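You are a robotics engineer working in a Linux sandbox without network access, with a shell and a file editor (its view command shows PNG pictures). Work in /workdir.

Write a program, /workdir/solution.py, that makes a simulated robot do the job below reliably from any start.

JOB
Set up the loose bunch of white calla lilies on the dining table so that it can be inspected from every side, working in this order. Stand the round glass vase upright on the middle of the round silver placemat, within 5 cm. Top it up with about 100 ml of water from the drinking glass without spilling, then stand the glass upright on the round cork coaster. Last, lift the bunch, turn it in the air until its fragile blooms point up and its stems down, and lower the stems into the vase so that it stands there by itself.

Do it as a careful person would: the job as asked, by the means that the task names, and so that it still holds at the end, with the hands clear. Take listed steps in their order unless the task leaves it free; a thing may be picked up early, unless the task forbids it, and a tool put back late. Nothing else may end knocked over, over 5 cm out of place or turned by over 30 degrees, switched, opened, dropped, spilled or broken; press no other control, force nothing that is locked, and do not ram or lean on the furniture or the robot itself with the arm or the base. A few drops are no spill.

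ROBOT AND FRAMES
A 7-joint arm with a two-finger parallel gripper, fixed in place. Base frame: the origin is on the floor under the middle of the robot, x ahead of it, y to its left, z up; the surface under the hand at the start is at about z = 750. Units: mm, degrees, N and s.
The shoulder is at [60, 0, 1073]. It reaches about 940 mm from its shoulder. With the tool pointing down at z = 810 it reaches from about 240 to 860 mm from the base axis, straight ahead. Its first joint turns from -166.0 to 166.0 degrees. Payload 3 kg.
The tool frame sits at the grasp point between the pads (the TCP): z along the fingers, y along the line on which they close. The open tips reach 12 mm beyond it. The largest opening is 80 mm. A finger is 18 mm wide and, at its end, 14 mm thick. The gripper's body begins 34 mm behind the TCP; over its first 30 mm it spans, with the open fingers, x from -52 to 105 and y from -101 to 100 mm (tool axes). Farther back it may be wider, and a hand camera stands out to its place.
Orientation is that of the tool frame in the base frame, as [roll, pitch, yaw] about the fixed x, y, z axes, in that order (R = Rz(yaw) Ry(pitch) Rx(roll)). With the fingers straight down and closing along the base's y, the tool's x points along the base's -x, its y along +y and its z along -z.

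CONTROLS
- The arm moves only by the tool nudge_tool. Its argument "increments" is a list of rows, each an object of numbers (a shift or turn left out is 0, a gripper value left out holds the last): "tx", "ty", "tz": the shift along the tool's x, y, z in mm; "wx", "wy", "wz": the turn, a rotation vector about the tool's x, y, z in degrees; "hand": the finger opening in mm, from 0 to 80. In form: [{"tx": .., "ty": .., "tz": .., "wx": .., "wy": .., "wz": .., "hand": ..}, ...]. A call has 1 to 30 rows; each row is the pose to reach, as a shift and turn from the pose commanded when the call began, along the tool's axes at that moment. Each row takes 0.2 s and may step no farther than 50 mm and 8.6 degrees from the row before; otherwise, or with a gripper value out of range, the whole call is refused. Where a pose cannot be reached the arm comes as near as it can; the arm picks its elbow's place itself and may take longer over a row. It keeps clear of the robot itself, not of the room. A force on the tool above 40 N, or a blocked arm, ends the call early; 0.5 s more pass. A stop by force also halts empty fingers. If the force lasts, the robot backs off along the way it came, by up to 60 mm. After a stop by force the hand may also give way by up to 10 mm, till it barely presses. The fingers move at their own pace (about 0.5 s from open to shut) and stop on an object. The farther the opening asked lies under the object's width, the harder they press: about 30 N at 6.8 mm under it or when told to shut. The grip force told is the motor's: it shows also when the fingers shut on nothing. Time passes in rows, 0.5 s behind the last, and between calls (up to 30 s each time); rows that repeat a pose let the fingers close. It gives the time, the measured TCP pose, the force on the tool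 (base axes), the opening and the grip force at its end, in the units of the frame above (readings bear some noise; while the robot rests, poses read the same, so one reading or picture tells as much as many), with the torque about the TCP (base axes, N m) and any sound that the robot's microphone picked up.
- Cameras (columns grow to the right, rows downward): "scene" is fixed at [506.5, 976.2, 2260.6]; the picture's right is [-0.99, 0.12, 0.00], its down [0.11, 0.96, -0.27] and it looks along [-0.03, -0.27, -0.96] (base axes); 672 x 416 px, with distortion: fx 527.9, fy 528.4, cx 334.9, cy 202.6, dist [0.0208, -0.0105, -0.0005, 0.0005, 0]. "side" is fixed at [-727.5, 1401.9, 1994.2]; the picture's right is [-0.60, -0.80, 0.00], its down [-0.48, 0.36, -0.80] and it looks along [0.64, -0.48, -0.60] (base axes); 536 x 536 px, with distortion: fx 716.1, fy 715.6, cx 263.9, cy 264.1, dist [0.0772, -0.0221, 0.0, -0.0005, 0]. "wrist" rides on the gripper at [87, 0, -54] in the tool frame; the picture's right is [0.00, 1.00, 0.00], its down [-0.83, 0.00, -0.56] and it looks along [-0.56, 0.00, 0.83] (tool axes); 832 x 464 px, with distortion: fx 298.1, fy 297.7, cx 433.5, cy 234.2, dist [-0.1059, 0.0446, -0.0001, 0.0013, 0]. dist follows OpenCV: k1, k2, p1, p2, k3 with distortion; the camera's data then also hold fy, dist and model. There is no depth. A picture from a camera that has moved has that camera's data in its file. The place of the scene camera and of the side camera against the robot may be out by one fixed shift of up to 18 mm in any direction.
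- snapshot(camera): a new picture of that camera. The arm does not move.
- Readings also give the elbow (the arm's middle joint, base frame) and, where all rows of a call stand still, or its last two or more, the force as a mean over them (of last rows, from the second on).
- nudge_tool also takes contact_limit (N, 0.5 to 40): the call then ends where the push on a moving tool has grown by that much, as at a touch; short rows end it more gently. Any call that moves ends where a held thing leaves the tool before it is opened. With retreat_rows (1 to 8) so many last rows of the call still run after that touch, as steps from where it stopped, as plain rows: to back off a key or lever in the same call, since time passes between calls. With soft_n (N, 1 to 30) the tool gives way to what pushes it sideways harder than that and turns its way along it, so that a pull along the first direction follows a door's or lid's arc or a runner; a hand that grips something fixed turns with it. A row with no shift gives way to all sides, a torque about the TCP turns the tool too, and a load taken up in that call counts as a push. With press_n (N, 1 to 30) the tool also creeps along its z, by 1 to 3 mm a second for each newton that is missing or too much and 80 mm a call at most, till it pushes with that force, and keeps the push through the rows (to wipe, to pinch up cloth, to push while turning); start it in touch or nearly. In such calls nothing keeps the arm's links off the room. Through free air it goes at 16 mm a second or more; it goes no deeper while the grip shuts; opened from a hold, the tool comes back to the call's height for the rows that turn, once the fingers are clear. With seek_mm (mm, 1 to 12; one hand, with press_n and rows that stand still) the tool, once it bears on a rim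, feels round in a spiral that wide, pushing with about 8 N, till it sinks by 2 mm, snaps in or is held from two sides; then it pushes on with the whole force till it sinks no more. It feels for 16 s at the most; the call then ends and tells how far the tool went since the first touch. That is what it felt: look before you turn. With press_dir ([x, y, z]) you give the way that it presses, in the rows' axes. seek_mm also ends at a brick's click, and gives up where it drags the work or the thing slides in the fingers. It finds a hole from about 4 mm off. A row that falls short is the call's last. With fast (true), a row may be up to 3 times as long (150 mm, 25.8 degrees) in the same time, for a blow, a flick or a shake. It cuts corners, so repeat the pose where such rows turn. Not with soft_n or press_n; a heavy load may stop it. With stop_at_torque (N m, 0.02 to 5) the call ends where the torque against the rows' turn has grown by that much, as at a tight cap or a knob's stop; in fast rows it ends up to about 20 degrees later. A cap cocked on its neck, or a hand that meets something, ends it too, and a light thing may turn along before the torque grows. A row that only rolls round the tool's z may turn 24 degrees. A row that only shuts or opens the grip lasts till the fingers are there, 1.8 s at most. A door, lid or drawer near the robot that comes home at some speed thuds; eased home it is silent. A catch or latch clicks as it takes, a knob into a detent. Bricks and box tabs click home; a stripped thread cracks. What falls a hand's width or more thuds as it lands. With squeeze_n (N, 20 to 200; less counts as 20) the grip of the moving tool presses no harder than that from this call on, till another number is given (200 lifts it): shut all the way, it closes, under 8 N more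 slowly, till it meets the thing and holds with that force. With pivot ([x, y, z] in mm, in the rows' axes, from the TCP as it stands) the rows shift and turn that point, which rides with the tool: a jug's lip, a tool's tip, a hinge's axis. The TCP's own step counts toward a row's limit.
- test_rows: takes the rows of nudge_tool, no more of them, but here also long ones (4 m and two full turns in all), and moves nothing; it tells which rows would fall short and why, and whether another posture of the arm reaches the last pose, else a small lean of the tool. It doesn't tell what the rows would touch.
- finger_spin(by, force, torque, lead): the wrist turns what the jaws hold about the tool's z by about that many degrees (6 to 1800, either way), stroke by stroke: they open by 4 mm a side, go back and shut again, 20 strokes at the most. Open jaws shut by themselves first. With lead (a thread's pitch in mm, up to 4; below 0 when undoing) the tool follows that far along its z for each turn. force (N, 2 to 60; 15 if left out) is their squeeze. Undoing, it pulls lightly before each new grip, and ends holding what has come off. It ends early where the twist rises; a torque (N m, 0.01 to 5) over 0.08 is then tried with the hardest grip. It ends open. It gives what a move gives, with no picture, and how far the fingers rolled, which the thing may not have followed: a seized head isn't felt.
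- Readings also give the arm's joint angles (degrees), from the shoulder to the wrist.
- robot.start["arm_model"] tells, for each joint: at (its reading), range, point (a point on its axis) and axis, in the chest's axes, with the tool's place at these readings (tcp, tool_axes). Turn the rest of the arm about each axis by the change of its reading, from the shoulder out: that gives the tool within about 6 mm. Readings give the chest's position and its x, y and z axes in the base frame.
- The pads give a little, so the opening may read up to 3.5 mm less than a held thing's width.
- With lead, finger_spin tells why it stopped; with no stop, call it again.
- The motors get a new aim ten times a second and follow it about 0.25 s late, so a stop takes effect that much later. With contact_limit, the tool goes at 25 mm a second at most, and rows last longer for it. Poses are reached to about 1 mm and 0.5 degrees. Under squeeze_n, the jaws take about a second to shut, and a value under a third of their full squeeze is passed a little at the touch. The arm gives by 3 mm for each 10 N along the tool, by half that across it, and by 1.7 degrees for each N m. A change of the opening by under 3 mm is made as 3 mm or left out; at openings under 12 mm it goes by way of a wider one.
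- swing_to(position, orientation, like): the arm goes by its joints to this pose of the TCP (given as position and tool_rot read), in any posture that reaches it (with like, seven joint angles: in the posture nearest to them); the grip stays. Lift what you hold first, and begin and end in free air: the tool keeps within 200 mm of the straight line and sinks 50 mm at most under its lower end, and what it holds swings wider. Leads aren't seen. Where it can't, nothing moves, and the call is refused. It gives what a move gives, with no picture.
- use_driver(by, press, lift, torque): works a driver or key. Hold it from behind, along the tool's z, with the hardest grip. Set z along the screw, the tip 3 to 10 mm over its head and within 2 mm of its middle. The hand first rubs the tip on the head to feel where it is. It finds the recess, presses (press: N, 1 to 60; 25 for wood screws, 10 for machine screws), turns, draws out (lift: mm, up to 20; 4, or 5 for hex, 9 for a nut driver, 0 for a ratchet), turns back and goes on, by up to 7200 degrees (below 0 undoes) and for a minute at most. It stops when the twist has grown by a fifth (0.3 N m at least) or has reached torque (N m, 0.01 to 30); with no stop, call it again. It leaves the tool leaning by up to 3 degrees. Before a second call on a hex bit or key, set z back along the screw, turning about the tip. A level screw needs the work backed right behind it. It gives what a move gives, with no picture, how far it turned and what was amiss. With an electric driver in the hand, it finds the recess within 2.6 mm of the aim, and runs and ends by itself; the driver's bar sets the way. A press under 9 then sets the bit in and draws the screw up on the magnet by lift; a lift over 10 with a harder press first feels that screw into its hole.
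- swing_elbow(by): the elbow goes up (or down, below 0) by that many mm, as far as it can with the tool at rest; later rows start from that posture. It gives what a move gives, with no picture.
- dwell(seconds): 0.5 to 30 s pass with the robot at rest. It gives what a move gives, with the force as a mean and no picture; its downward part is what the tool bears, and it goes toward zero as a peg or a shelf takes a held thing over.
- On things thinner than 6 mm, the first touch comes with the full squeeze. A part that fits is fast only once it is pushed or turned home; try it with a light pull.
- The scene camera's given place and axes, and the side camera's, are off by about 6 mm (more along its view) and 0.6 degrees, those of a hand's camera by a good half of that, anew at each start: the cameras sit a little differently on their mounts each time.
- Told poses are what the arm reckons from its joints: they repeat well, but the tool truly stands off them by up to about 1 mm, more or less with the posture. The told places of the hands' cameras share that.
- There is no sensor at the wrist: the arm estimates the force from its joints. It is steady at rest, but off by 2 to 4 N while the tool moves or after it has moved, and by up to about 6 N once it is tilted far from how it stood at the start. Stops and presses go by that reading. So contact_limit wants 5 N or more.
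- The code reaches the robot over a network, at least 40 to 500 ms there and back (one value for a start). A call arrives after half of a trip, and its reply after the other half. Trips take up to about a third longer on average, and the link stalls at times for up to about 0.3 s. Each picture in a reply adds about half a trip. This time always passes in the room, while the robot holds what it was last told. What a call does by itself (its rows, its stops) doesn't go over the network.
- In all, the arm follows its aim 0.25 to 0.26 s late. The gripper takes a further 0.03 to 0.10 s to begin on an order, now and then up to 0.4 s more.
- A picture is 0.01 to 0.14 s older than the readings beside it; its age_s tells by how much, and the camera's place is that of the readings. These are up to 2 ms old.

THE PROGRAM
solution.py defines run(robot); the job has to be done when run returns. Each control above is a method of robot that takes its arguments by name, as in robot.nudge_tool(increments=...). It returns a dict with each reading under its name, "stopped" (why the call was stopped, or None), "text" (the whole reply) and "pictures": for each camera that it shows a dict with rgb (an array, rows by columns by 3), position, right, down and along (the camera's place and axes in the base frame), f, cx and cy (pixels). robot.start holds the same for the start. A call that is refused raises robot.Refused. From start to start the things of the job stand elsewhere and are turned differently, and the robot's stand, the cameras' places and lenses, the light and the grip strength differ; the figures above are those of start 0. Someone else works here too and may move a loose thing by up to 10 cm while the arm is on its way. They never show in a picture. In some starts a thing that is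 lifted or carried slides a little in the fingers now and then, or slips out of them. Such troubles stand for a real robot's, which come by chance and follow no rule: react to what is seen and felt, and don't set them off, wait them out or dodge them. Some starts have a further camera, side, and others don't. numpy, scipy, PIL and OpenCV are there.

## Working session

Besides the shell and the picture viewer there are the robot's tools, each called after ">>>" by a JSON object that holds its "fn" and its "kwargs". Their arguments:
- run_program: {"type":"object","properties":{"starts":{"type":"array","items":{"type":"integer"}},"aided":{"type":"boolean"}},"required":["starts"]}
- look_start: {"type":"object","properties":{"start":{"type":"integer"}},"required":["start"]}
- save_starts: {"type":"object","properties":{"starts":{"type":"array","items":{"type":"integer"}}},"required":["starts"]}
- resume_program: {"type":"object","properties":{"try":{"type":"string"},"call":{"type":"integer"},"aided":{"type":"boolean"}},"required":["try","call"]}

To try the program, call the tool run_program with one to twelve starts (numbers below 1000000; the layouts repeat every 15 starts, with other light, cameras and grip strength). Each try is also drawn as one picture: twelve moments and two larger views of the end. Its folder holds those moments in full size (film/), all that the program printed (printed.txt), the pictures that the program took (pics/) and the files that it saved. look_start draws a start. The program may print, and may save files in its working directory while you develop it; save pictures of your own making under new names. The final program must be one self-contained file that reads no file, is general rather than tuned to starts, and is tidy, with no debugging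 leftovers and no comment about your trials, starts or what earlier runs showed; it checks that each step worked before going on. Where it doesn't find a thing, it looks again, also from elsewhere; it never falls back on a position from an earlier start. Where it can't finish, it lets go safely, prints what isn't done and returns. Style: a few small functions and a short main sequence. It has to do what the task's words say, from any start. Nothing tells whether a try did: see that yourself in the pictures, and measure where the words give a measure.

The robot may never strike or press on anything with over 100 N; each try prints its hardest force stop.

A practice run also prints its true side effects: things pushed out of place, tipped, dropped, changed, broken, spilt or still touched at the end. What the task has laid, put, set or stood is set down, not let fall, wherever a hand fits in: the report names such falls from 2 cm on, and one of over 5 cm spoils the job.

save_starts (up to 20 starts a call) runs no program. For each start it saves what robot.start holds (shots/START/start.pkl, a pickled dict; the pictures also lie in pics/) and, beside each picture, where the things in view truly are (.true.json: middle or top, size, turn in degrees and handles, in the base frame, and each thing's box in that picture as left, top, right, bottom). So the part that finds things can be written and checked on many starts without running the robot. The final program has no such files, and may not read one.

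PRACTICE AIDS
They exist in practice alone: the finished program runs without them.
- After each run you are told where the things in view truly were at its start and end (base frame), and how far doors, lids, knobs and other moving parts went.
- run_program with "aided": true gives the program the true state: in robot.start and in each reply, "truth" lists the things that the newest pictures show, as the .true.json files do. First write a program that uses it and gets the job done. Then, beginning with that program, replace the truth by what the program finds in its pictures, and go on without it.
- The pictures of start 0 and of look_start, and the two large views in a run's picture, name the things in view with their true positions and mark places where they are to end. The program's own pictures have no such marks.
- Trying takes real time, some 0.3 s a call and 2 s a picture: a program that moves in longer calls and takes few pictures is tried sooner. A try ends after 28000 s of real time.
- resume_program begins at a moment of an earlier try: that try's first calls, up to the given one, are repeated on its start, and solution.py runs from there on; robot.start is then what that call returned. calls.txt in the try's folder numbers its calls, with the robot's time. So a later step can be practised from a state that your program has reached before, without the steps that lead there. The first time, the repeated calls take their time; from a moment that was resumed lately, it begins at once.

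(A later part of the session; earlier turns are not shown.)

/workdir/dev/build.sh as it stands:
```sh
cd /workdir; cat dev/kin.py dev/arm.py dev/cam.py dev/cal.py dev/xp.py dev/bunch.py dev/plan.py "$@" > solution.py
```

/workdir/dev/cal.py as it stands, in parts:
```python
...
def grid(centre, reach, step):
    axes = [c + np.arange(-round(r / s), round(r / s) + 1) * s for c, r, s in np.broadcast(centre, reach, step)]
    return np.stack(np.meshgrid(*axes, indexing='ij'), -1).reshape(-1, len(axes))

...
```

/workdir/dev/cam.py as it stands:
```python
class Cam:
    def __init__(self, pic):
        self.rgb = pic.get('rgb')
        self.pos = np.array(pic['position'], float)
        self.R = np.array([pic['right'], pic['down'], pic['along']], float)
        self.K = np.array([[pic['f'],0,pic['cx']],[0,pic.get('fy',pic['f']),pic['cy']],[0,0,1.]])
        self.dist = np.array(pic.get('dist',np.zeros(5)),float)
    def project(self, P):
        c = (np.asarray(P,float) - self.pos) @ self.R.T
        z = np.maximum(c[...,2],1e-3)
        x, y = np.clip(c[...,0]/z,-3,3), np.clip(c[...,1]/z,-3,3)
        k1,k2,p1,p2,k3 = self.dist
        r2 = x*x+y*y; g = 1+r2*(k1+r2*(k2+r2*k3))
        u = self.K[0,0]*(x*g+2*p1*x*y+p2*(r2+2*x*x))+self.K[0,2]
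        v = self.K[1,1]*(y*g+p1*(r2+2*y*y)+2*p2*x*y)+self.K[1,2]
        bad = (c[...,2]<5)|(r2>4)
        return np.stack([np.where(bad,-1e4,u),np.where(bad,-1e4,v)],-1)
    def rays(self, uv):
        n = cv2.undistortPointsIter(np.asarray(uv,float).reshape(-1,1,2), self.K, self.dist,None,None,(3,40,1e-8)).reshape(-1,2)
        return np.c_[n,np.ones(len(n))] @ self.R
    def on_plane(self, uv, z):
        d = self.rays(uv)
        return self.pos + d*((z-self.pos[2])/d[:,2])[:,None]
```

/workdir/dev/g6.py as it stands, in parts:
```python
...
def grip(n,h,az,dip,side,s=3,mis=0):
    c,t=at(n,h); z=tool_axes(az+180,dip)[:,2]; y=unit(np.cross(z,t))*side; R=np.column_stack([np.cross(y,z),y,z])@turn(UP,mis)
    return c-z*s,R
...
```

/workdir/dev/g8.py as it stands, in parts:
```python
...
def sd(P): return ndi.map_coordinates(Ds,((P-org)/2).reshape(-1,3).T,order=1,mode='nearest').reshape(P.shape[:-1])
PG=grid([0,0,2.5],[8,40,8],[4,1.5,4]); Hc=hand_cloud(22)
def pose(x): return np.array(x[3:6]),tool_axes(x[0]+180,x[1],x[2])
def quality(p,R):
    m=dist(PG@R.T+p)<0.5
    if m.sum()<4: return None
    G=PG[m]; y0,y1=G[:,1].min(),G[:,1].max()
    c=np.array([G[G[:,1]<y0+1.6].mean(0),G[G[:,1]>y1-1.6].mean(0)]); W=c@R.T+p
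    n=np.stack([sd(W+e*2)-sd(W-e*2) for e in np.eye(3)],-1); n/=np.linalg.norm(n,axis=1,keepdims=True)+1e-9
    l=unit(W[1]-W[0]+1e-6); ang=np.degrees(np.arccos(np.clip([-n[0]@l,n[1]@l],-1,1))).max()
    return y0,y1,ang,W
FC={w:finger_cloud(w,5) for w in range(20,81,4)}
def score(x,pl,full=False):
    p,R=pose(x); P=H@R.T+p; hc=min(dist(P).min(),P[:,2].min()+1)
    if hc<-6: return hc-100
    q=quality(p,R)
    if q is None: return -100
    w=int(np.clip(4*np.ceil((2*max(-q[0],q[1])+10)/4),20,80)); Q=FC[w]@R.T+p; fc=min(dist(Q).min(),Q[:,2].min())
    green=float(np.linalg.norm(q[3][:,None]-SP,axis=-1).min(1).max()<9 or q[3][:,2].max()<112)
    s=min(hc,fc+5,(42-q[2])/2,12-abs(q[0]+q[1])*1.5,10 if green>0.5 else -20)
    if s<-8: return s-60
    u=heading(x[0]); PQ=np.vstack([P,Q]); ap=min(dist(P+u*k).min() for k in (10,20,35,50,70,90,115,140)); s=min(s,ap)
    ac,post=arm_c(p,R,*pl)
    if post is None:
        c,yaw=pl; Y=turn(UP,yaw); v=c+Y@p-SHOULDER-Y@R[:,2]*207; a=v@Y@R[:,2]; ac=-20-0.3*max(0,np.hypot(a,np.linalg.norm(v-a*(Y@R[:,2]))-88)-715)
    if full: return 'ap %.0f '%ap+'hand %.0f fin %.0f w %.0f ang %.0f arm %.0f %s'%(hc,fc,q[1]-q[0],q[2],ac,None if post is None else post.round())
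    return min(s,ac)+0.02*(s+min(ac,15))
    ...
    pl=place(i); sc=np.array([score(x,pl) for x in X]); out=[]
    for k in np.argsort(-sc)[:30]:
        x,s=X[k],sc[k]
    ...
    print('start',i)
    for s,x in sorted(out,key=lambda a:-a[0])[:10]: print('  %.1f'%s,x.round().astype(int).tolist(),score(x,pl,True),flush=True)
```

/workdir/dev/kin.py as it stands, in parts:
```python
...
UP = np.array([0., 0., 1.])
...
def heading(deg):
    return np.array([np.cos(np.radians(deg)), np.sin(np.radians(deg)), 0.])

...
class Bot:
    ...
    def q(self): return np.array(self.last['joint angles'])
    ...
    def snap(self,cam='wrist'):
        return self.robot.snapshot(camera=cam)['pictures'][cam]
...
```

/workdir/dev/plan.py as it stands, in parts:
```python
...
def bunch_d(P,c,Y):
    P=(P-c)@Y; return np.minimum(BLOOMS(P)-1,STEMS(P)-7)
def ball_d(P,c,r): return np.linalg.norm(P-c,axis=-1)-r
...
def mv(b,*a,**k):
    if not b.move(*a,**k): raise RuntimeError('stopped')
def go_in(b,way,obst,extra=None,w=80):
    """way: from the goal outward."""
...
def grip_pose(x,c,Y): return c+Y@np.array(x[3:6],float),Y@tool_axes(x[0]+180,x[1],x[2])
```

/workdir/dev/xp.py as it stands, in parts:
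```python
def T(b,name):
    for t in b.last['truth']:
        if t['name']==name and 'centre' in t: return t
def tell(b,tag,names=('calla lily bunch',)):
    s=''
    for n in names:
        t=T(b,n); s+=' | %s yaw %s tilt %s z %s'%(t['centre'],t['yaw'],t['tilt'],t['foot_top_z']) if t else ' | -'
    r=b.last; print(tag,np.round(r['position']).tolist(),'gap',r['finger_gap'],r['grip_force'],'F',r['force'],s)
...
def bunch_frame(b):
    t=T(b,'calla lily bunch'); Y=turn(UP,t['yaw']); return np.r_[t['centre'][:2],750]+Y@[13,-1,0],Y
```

View /workdir/dev/m.png

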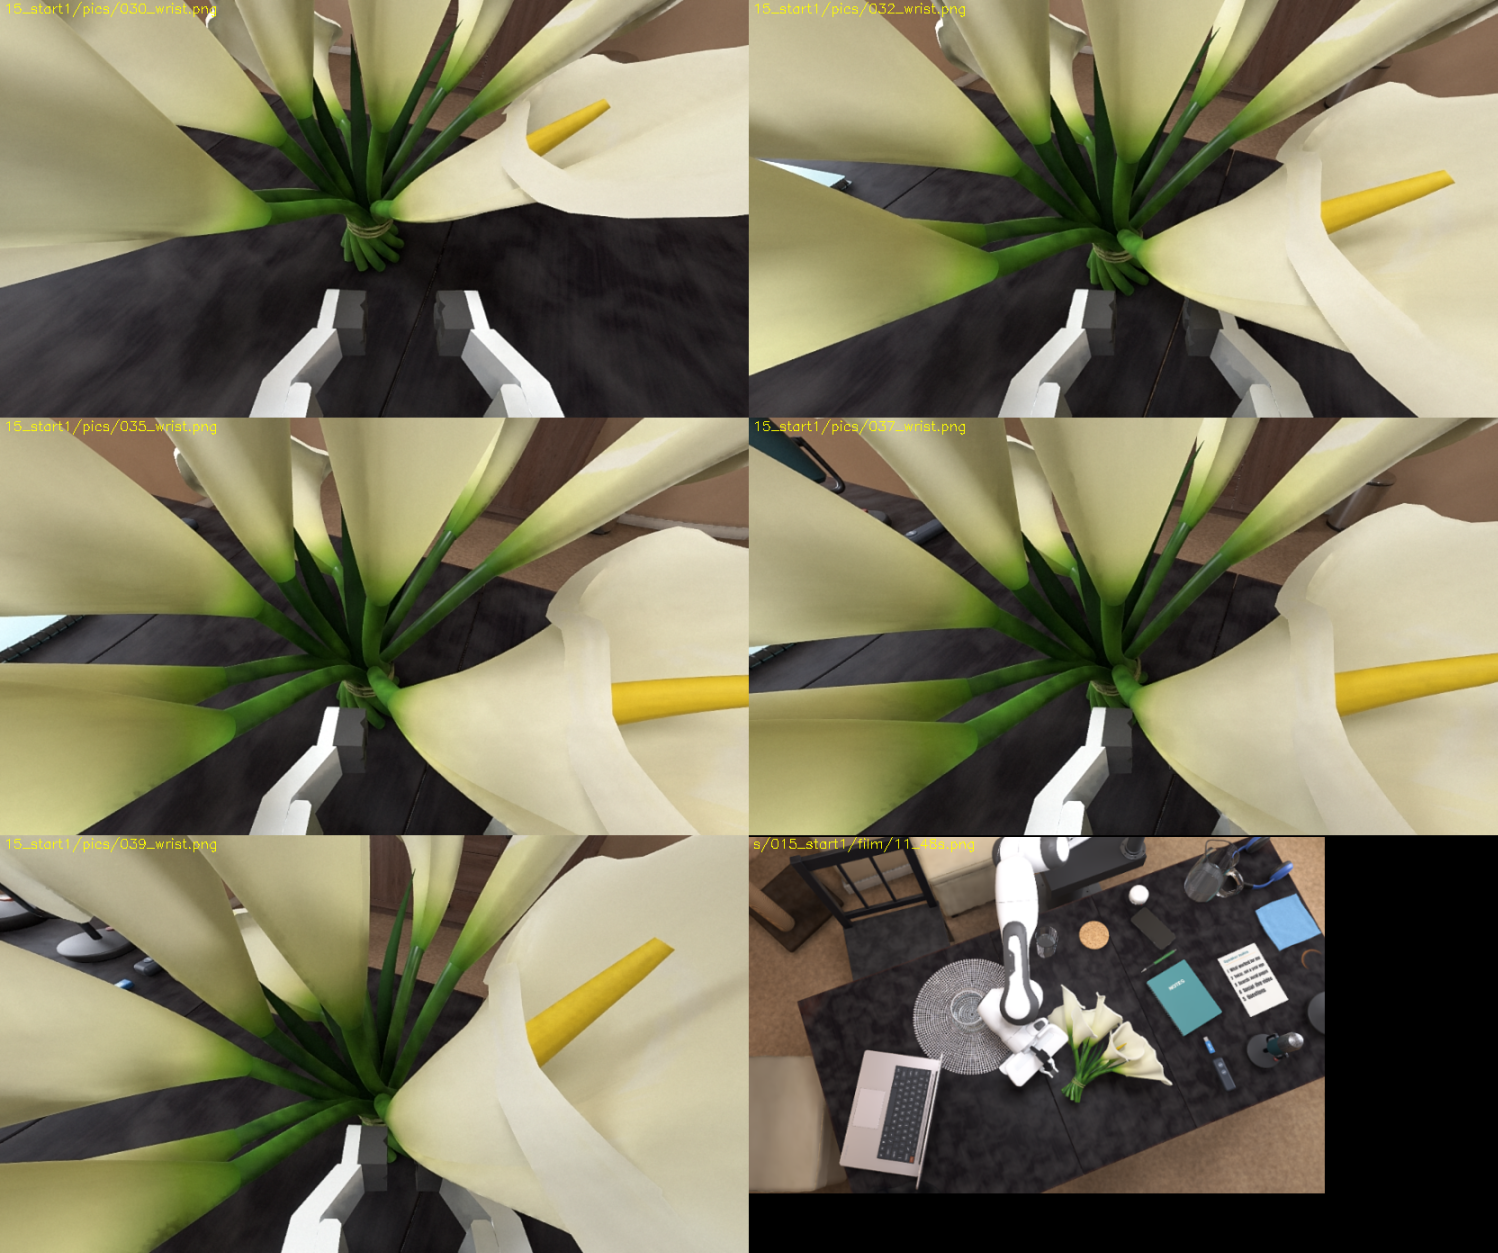

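```bash
cd /workdir; python3 - <<'E'
s=open('/workdir/dev/g8.py').read()
s=s.replace("return y0,y1,ang,W","return y0,y1,ang,W,c")
s=s.replace("PG=grid([0,0,2.5],[8,40,8],[4,1.5,4])","PG=grid([0,0,4],[9,40,12],[3,1.5,3])")
s=s.replace("s=min(hc,fc+5,(42-q[2])/2,","s=min(hc,fc+4,(36-q[2])/2,(11-q[4][:,2].max())*1.5,")
s=s.replace("'hand %.0f fin","'c %s '%q[4][:,[0,2]].round().astype(int).tolist()+'hand %.0f fin")
s=s.replace("""    for s,x in sorted(out,key=lambda a:-a[0])[:10]: print""","""    seen=[]
    for s,x in sorted(out,key=lambda a:-a[0])[:24]:
      if any((np.abs(x-y)<[15,30,30,12,12,14]).all() for y in seen) or s<-1: continue
      seen.append(x); print""").replace("np.argsort(-sc)[:30]","np.argsort(-sc)[:45]")
open('/workdir/dev/g8.py','w').write(s)
E
export OMP_NUM_THREADS=1; (python3 dev/g8.py 1,6 0 > /tmp/a.txt &  python3 dev/g8.py 0,2 1 > /tmp/b.txt; wait); cat /tmp/a.txt /tmp/b.txt
```

```text
2559
start 1
  5.2 [11, -19, 29, 58, 53, 136] ap 7 c [[-2, 8], [-2, 7]] hand 5 fin 3 w 14 ang 3 arm 6 [ 61.  79.  -1.  47. 139.  68.  64.]
  5.2 [11, -20, -153, 59, 56, 140] ap 7 c [[1, 7], [3, 6]] hand 5 fin 3 w 14 ang 17 arm 5 [  70.   81.  -19.   48.  156.   73. -113.]
  5.0 [11, -13, 162, 59, -12, 128] ap 5 c [[-1, -7], [-6, -5]] hand 5 fin 1 w 50 ang 19 arm 22 [  80.   71.  -23.   67.  158.   72. -161.]
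  4.3 [14, -5, 9, 28, 2, 96] ap 5 c [[9, 0], [0, 7]] hand 4 fin 5 w 62 ang 19 arm 24 [ 78.  86. -31.  42. 156.  59.  58.]
  3.1 [13, -14, -8, 56, 11, 112] ap 10 c [[8, 8], [8, 7]] hand 3 fin -1 w 81 ang 29 arm 4 [ 71.  76. -13.  57. 148.  69.  28.]
  1.2 [-52, -8, -2, 33, -13, 98] ap 1 c [[4, 10], [9, 10]] hand 6 fin 2 w 50 ang 32 arm 8 [  62.   84.   35.   49. -161.   66.  -50.]
  0.4 [6, -7, 164, 61, 10, 123] ap 12 c [[0, 9], [-5, 6]] hand 5 fin -4 w 81 ang 30 arm 44 [  51.   69.   22.   64.  128.   49. -176.]
  0.4 [18, -11, 2, 43, 10, 116] ap 3 c [[2, -2], [7, -5]] hand 1 fin -4 w 75 ang 35 arm 21 [ 65.  80.  -3.  45. 131.  63.  43.]
  0.2 [39, -16, 124, 70, -28, 124] ap 2 c [[0, 4], [1, 5]] hand 1 fin -4 w 14 ang 7 arm 4 [  71.   90.  -30.   37.  146.   89. -179.]
  -0.3 [-1, -9, -15, 16, 4, 87] ap 1 c [[-6, 11], [9, 5]] hand 1 fin 5 w 68 ang 35 arm 1 [ 69.  90.   0.  28. 148.  41.  13.]
start 6
  5.7 [-71, -1, 2, 9, -14, 90] ap 14 c [[9, 7], [9, 7]] hand 8 fin 2 w 74 ang 25 arm 17 [ 90.  86. -24.  37. -82.  61. -53.]
  5.4 [27, 4, 0, 9, 4, 69] ap 5 c [[7, 0], [8, 7]] hand 5 fin 4 w 56 ang 25 arm 18 [48. 86. 35. 43. 73. 47. 52.]
  5.2 [11, -20, 28, 61, 55, 141] ap 7 c [[-4, 8], [-1, 8]] hand 5 fin 5 w 14 ang 22 arm 6 [ 33.  76.  40.  68. 107.  60.  46.]
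  5.1 [12, -20, -150, 61, 52, 141] ap 8 c [[3, 8], [2, 7]] hand 5 fin 4 w 14 ang 8 arm 5 [ 100.   97.  -68.   73. -156.   85.  -86.]
  4.3 [11, -6, 12, 27, 1, 94] ap 5 c [[8, -1], [-1, 7]] hand 4 fin 5 w 60 ang 27 arm 19 [ 57.  68.  10.  67. 130.  57.  37.]
  3.8 [31, -5, -2, 11, 9, 89] ap 6 c [[8, -3], [8, 8]] hand 3 fin 1 w 75 ang 29 arm 19 [-107.  -97.  131.   29.  157.   76.   61.]
  3.1 [12, -14, -8, 56, 10, 111] ap 10 c [[8, 8], [8, 8]] hand 3 fin -1 w 81 ang 30 arm 3 [ 83.  70. -30.  78. 161.  83.  31.]
2538
start 0
  7.9 [17, -15, -19, 65, -13, 123] ap 9 c [[9, 3], [4, -3]] hand 8 fin 4 w 50 ang 21 arm 12 [ 64.  67. -10.  72. 138.  80.  16.]
  6.6 [15, -9, 160, 71, -11, 125] ap 11 c [[-4, -2], [-7, 7]] hand 6 fin 3 w 50 ang 22 arm 39 [  84.   69.  -37.   79.  157.   83. -155.]
  5.4 [13, 0, 7, 3, 2, 66] ap 5 c [[6, 8], [7, 6]] hand 5 fin 3 w 54 ang 22 arm 15 [ 65.  88.  -8.  34. 128.  52.  55.]
  5.2 [-67, -5, 2, 11, -10, 89] ap 15 c [[8, 7], [9, 1]] hand 8 fin 1 w 72 ang 26 arm 7 [ 90.  95. -49.  32. -66.  50. -50.]
  4.1 [13, -19, -148, 56, 50, 136] ap 7 c [[2, 6], [-1, 5]] hand 4 fin 5 w 14 ang 27 arm 4 [  60.   75.  -10.   56.  142.   78. -110.]
  3.9 [22, 5, 1, 32, 9, 90] ap 5 c [[8, 9], [8, 8]] hand 7 fin 3 w 54 ang 28 arm 15 [ 85.  90. -60.  54. 162.  76.  67.]
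  3.6 [-67, 3, 5, 8, -14, 74] ap 17 c [[9, 9], [8, 7]] hand 11 fin 5 w 56 ang 29 arm 4 [ 89.  94. -48.  31. -57.  45. -53.]
  1.2 [-2, -6, 19, 18, 1, 86] ap 2 c [[8, 0], [-7, 10]] hand 1 fin 3 w 58 ang 34 arm 12 [ 36.  90.  59.  53. 103.  30.  25.]
  1.1 [12, -9, 22, 59, 54, 138] ap 3 c [[-4, 9], [1, 7]] hand 1 fin 5 w 16 ang 28 arm 5 [-159.  -95. -105.   62.   55.   30.   58.]
  0.8 [13, -4, 170, 60, 12, 118] ap 14 c [[-6, 6], [-6, 10]] hand 1 fin -3 w 81 ang 35 arm 37 [  58.   64.   -1.   70.  129.   64. -155.]
  0.8 [21, -7, 6, 12, 3, 94] ap 6 c [[9, -6], [5, 10]] hand 1 fin -3 w 76 ang 35 arm 16 [ 64.  89. -15.  32. 132.  65.  58.]
start 2
  7.7 [16, -14, -18, 66, -13, 123] ap 8 c [[8, 3], [4, -4]] hand 7 fin 4 w 50 ang 20 arm 16 [ 69.  58.  -5.  88. 142.  79.   7.]
  6.1 [-70, 0, 7, 6, -11, 85] ap 11 c [[9, 7], [8, 4]] hand 9 fin 4 w 68 ang 25 arm 12 [104.  91. -52.  43. -51.  53. -50.]
  5.7 [21, -2, 4, 7, 2, 71] ap 10 c [[3, 7], [7, 7]] hand 5 fin 5 w 56 ang 23 arm 16 [-93. -79. 144.  63. 154.  72.  52.]
  4.3 [11, -12, 149, 60, -5, 119] ap 8 c [[-8, -7], [-8, 7]] hand 4 fin 1 w 46 ang 28 arm 19 [  34.   69.   42.   83.  117.   53. -206.]
  4.0 [10, -18, -150, 60, 54, 136] ap 5 c [[4, 8], [1, 8]] hand 4 fin 5 w 15 ang 13 arm 8 [  70.   63.  -11.   81.  150.   82. -122.]
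  3.8 [20, 8, 2, 31, 8, 89] ap 3 c [[8, 7], [9, 8]] hand 5 fin 2 w 52 ang 27 arm 19 [40. 73. 44. 70. 89. 30. 34.]
  3.7 [49, 22, -22, 53, 55, 126] ap 3 c [[8, 9], [7, 8]] hand 3 fin 5 w 14 ang 22 arm 21 [53. 73. 13. 45. 62. 69. 46.]
  3.6 [44, -21, -173, 48, 45, 143] ap 9 c [[2, -6], [4, -6]] hand 3 fin 4 w 14 ang 13 arm 4 [-112.  -95.  141.   29.  155.   96. -110.]
  3.4 [34, -3, -3, 14, 12, 88] ap 3 c [[9, 0], [8, 9]] hand 3 fin -1 w 76 ang 29 arm 17 [ 83.  86. -44.  52. 151.  84.  55.]
  3.4 [36, 11, -8, 10, 13, 70] ap 3 c [[9, 4], [8, 8]] hand 3 fin 6 w 57 ang 30 arm 15 [47. 84. 39. 47. 56. 47. 52.]
  2.6 [14, 11, 4, 5, 5, 47] ap 2 c [[0, 9], [-8, 7]] hand 2 fin 5 w 51 ang 28 arm 6 [45. 83. 50. 57. 83. 21. 37.]
```

```bash
cd /workdir; cat > dev/e13.py <<'E'
X=[14,-11,161,66,-11.5,126]; W=64
def run(robot):
    b=Bot(robot); b.last['truth']=robot.snapshot(camera='scene')['truth']
    c,Y=bunch_frame(b); m=np.array(T(b,'glass vase')['centre'])
    obst=lambda P:np.minimum(bunch_d(P,c,Y),ball_d(P,m,76))
    p,R=grip_pose(X,c,Y); u=Y@heading(X[0])
    way=[(p,R),(p+u*40,R),(p+u*150,R),(p+u*200+UP*40,R),(p+u*200+UP*250,R)]
    b.grip(W,2); go_in(b,way,obst,w=W)
    b.snap(); tell(b,'pre'); mv(b,p+u*15,R,step=8); tell(b,'15'); mv(b,p,R,step=4); tell(b,'at'); b.snap()
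    b.grip(0,3); tell(b,'grip'); b.snap()
    mv(b,p+UP*6,R,step=3); tell(b,'lift')
    mv(b,p+UP*15,R,step=3); tell(b,'lift'); b.snap()
    mv(b,p+UP*40,R,step=10); tell(b,'lift'); b.last=robot.dwell(seconds=15); tell(b,'dwell'); b.snap(); b.snap('side')
E
sh dev/build.sh dev/e13.py
```

```text
(no output)
```

>>> {"fn": "resume_program", "kwargs": {"try": "runs/014_start1", "call": 16, "aided": true}}

```text
start 1: the program ran to its end; ended at 68 s after 19 calls; force stops 0; side effects: lilies is still touched; picture: runs/016_start1/film.png
truly, at the start (base frame, mm): glass vase middle [260.0, 550.0, 805.0], turned -90.0 degrees; round placemat middle [566.0, 534.0, 751.0], turned -90.0 degrees; drinking glass middle [262.0, 411.0, 805.0], turned 7.0 degrees; cork coaster middle [93.0, 424.0, 753.0], turned 134.0 degrees; calla lily bunch middle [349.0, 892.0, 903.0], turned -90.0 degrees; glass vase top [260.0, 550.0, 757.0], turned -90.0 degrees
truly, at the end (base frame, mm): glass vase middle [565.0, 535.0, 806.0], turned -90.0 degrees; round placemat middle [566.0, 534.0, 751.0], turned -90.0 degrees; drinking glass middle [262.0, 411.0, 805.0], turned 7.0 degrees; cork coaster middle [93.0, 424.0, 753.0], turned 134.0 degrees; calla lily bunch middle [377.0, 871.0, 881.0], turned -109.0 degrees; glass vase top [565.0, 535.0, 759.0], turned -90.0 degrees; laptop lid middle [771.0, 805.0, 872.0], turned to 101.5 degrees (shut 0.0, open 105.0)
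truly, parts that move: escape key slides from 0 (shut) to 2 (open) mm: -0 at the start, -0 to -0 on the way, -0 at the end; laptop lid turns from 0 (shut) to 105 (open) degrees: 101.5 at the start, 101.5 to 101.5 on the way, 101.5 at the end; grave key slides from 0 (shut) to 2 (open) mm: -0 at the start, -0 to -0 on the way, -0 at the end; dim key slides from 0 (shut) to 2 (open) mm: -0 at the start, -0 to -0 on the way, -0 at the end; tab key slides from 0 (shut) to 2 (open) mm: -0 at the start, -0 to -0 on the way, -0 at the end; 1 key slides from 0 (shut) to 2 (open) mm: -0 at the start, -0 to -0 on the way, -0 at the end; caps lock key slides from 0 (shut) to 2 (open) mm: -0 at the start, -0 to -0 on the way, -0 at the end; bright key slides from 0 (shut) to 2 (open) mm: -0 at the start, -0 to -0 on the way, -0 at the end
hand [2.0, -1.0, 4.0, 4.0, 4.0, 4.0, 4.0, 0.0, 4.0, 12.0, 25.0, 45.0, 60.0, 65.0, 57.0, 53.0, 56.0, 66.0, 82.0, 101.0]
posture [  78.   69.  -21.   68.  152.   73. -161.] score 30.0 [30.] dq 3.9
pre [346.0, 774.0, 876.0] gap 64.4 0.1 F [0.2, -0.5, -3.7]  | [349.0, 892.0, 903.0] yaw -90.0 tilt 0 z [747.0, 1058.0]
15 [341.0, 799.0, 876.0] gap 64.4 0.0 F [-0.2, -0.9, -4.6]  | [349.0, 892.0, 903.0] yaw -90.0 tilt 0 z [747.0, 1058.0]
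at [337.0, 813.0, 875.0] gap 64.4 0.0 F [-1.5, -1.9, -3.8]  | [349.0, 892.0, 903.0] yaw -90.0 tilt 0 z [747.0, 1058.0]
grip [336.0, 813.0, 876.0] gap 42.5 24.6 F [-0.6, -0.9, -4.3]  | [350.0, 892.0, 903.0] yaw -91.0 tilt 1 z [744.0, 1062.0]
lift [337.0, 813.0, 881.0] gap 42.5 24.3 F [-1.8, -0.7, -6.0]  | [353.0, 892.0, 904.0] yaw -92.0 tilt 4 z [731.0, 1076.0]
lift [337.0, 813.0, 892.0] gap 38.9 24.9 F [-0.2, 1.6, -6.2]  | [367.0, 888.0, 903.0] yaw -101.0 tilt 12 z [697.0, 1109.0]
lift [336.0, 813.0, 916.0] gap 31.8 25.3 F [-0.3, 0.7, -7.8]  | [377.0, 870.0, 880.0] yaw -109.0 tilt 45 z [614.0, 1146.0]
dwell [336.0, 813.0, 916.0] gap 31.4 25.0 F [-0.2, 0.7, -7.7]  | [377.0, 871.0, 881.0] yaw -109.0 tilt 45 z [615.0, 1147.0]
```

```bash
cd /workdir; cat > dev/e13.py <<'E'
X=[11,-19,29,56,52,135]; W=26
def run(robot):
    b=Bot(robot); b.last['truth']=robot.snapshot(camera='scene')['truth']
    c,Y=bunch_frame(b); m=np.array(T(b,'glass vase')['centre'])
    obst=lambda P:np.minimum(bunch_d(P,c,Y),ball_d(P,m,76))
    p,R=grip_pose(X,c,Y); u=Y@heading(X[0])
    way=[(p,R),(p+u*40,R),(p+u*150,R),(p+u*200+UP*40,R),(p+u*200+UP*250,R)]
    b.grip(W,2); go_in(b,way,obst,w=W)
    b.snap(); tell(b,'pre'); mv(b,p+u*15,R,step=8); tell(b,'15'); mv(b,p,R,step=4); tell(b,'at'); b.snap()
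    b.grip(0,3); tell(b,'grip'); b.snap()
    mv(b,p+UP*6,R,step=3); tell(b,'lift')
    mv(b,p+UP*15,R,step=3); tell(b,'lift'); b.snap()
    mv(b,p+UP*40,R,step=10); tell(b,'lift'); b.last=robot.dwell(seconds=15); tell(b,'dwell'); b.snap(); b.snap('side')
E
sh dev/build.sh dev/e13.py
```

```text
(no output)
```

>>> {"fn": "run_program", "kwargs": {"starts": [5], "aided": true}}

```text
start 5: the program ran to its end; ended at 39 s after 19 calls; force stops 0; side effects: lilies is still touched; picture: runs/017_start5/film.png
truly, at the start (base frame, mm): glass vase middle [500.0, -160.0, 805.0], turned 180.0 degrees; round placemat middle [484.0, -466.0, 751.0], turned 180.0 degrees; drinking glass middle [354.0, -152.0, 805.0], turned 58.0 degrees; cork coaster middle [341.0, 45.0, 753.0], turned 174.0 degrees; calla lily bunch middle [842.0, -249.0, 903.0], turned 180.0 degrees; glass vase top [500.0, -160.0, 757.0], turned 180.0 degrees
truly, at the end (base frame, mm): glass vase middle [500.0, -160.0, 805.0], turned 180.0 degrees; round placemat middle [484.0, -466.0, 751.0], turned 180.0 degrees; drinking glass middle [354.0, -152.0, 805.0], turned 58.0 degrees; cork coaster middle [341.0, 45.0, 753.0], turned 174.0 degrees; calla lily bunch middle [837.0, -244.0, 933.0], turned -175.0 degrees; glass vase top [500.0, -160.0, 757.0], turned 180.0 degrees; laptop lid middle [754.0, -671.0, 872.0], turned to 101.5 degrees (shut 0.0, open 105.0); escape key middle [614.0, -657.0, 766.0], slid to -0.0 (shut 0.0, open 2.0); dim key middle [631.0, -666.0, 766.0], slid to -0.0 (shut 0.0, open 2.0); bright key middle [649.0, -676.0, 765.0], slid to -0.0 (shut 0.0, open 2.0); mute key middle [666.0, -686.0, 765.0], slid to -0.0 (shut 0.0, open 2.0);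 record key middle [683.0, -696.0, 765.0], slid to -0.0 (shut 0.0, open 2.0); grave key middle [605.0, -671.0, 766.0], slid to -0.0 (shut 0.0, open 2.0); 1 key middle [622.0, -681.0, 766.0], slid to -0.0 (shut 0.0, open 2.0); live key middle [701.0, -705.0, 765.0], slid to -0.0 (shut 0.0, open 2.0); 2 key middle [639.0, -690.0, 765.0], slid to -0.0 (shut 0.0, open 2.0)
truly, parts that move: escape key slides from 0 (shut) to 2 (open) mm: -0 at the start, -0 to -0 on the way, -0 at the end; dim key slides from 0 (shut) to 2 (open) mm: -0 at the start, -0 to -0 on the way, -0 at the end; grave key slides from 0 (shut) to 2 (open) mm: -0 at the start, -0 to -0 on the way, -0 at the end; 1 key slides from 0 (shut) to 2 (open) mm: -0 at the start, -0 to -0 on the way, -0 at the end; bright key slides from 0 (shut) to 2 (open) mm: -0 at the start, -0 to -0 on the way, -0 at the end; laptop lid turns from 0 (shut) to 105 (open) degrees: 101.5 at the start, 101.5 to 101.5 on the way, 101.5 at the end; tab key slides from 0 (shut) to 2 (open) mm: -0 at the start, -0 to -0 on the way, -0 at the end; 2 key slides from 0 (shut) to 2 (open) mm: -0 at the start, -0 to -0 on the way, -0 at the end
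hand [2.0, 6.0, 16.0, 25.0, 29.0, 28.0, 31.0, 34.0, 47.0, 60.0, 74.0, 92.0, 80.0, 71.0, 66.0, 71.0, 79.0, 91.0, 106.0, 115.0]
posture [-83.  96.  74.  88.  78.  35.  35.] score 5.0 [5.] dq 1.3
pre [734.0, -308.0, 885.0] gap 25.5 0.1 F [1.2, 0.7, 4.7]  | [842.0, -249.0, 903.0] yaw 180.0 tilt 0 z [747.0, 1058.0]
15 [759.0, -303.0, 884.0] gap 25.5 0.1 F [-1.8, 0.8, 6.7]  | [842.0, -249.0, 903.0] yaw 180.0 tilt 0 z [747.0, 1058.0]
at [772.0, -300.0, 886.0] gap 25.5 0.1 F [0.6, 0.8, 5.2]  | [842.0, -249.0, 903.0] yaw 180.0 tilt 0 z [747.0, 1058.0]
grip [772.0, -300.0, 886.0] gap 11.6 44.0 F [-0.2, 0.4, 7.1]  | [841.0, -249.0, 903.0] yaw -179.0 tilt 0 z [747.0, 1059.0]
lift [773.0, -300.0, 890.0] gap 11.6 43.9 F [1.5, 2.7, 4.9]  | [841.0, -248.0, 904.0] yaw -178.0 tilt 2 z [741.0, 1066.0]
lift [774.0, -300.0, 902.0] gap 11.6 44.1 F [-0.1, -0.3, 2.2]  | [839.0, -245.0, 911.0] yaw -175.0 tilt 6 z [736.0, 1086.0]
lift [772.0, -300.0, 924.0] gap 11.6 43.8 F [0.8, 1.0, 2.0]  | [838.0, -245.0, 935.0] yaw -175.0 tilt 5 z [763.0, 1107.0]
dwell [773.0, -300.0, 924.0] gap 11.6 43.8 F [1.4, 0.8, 3.1]  | [837.0, -244.0, 933.0] yaw -175.0 tilt 5 z [758.0, 1108.0]
```

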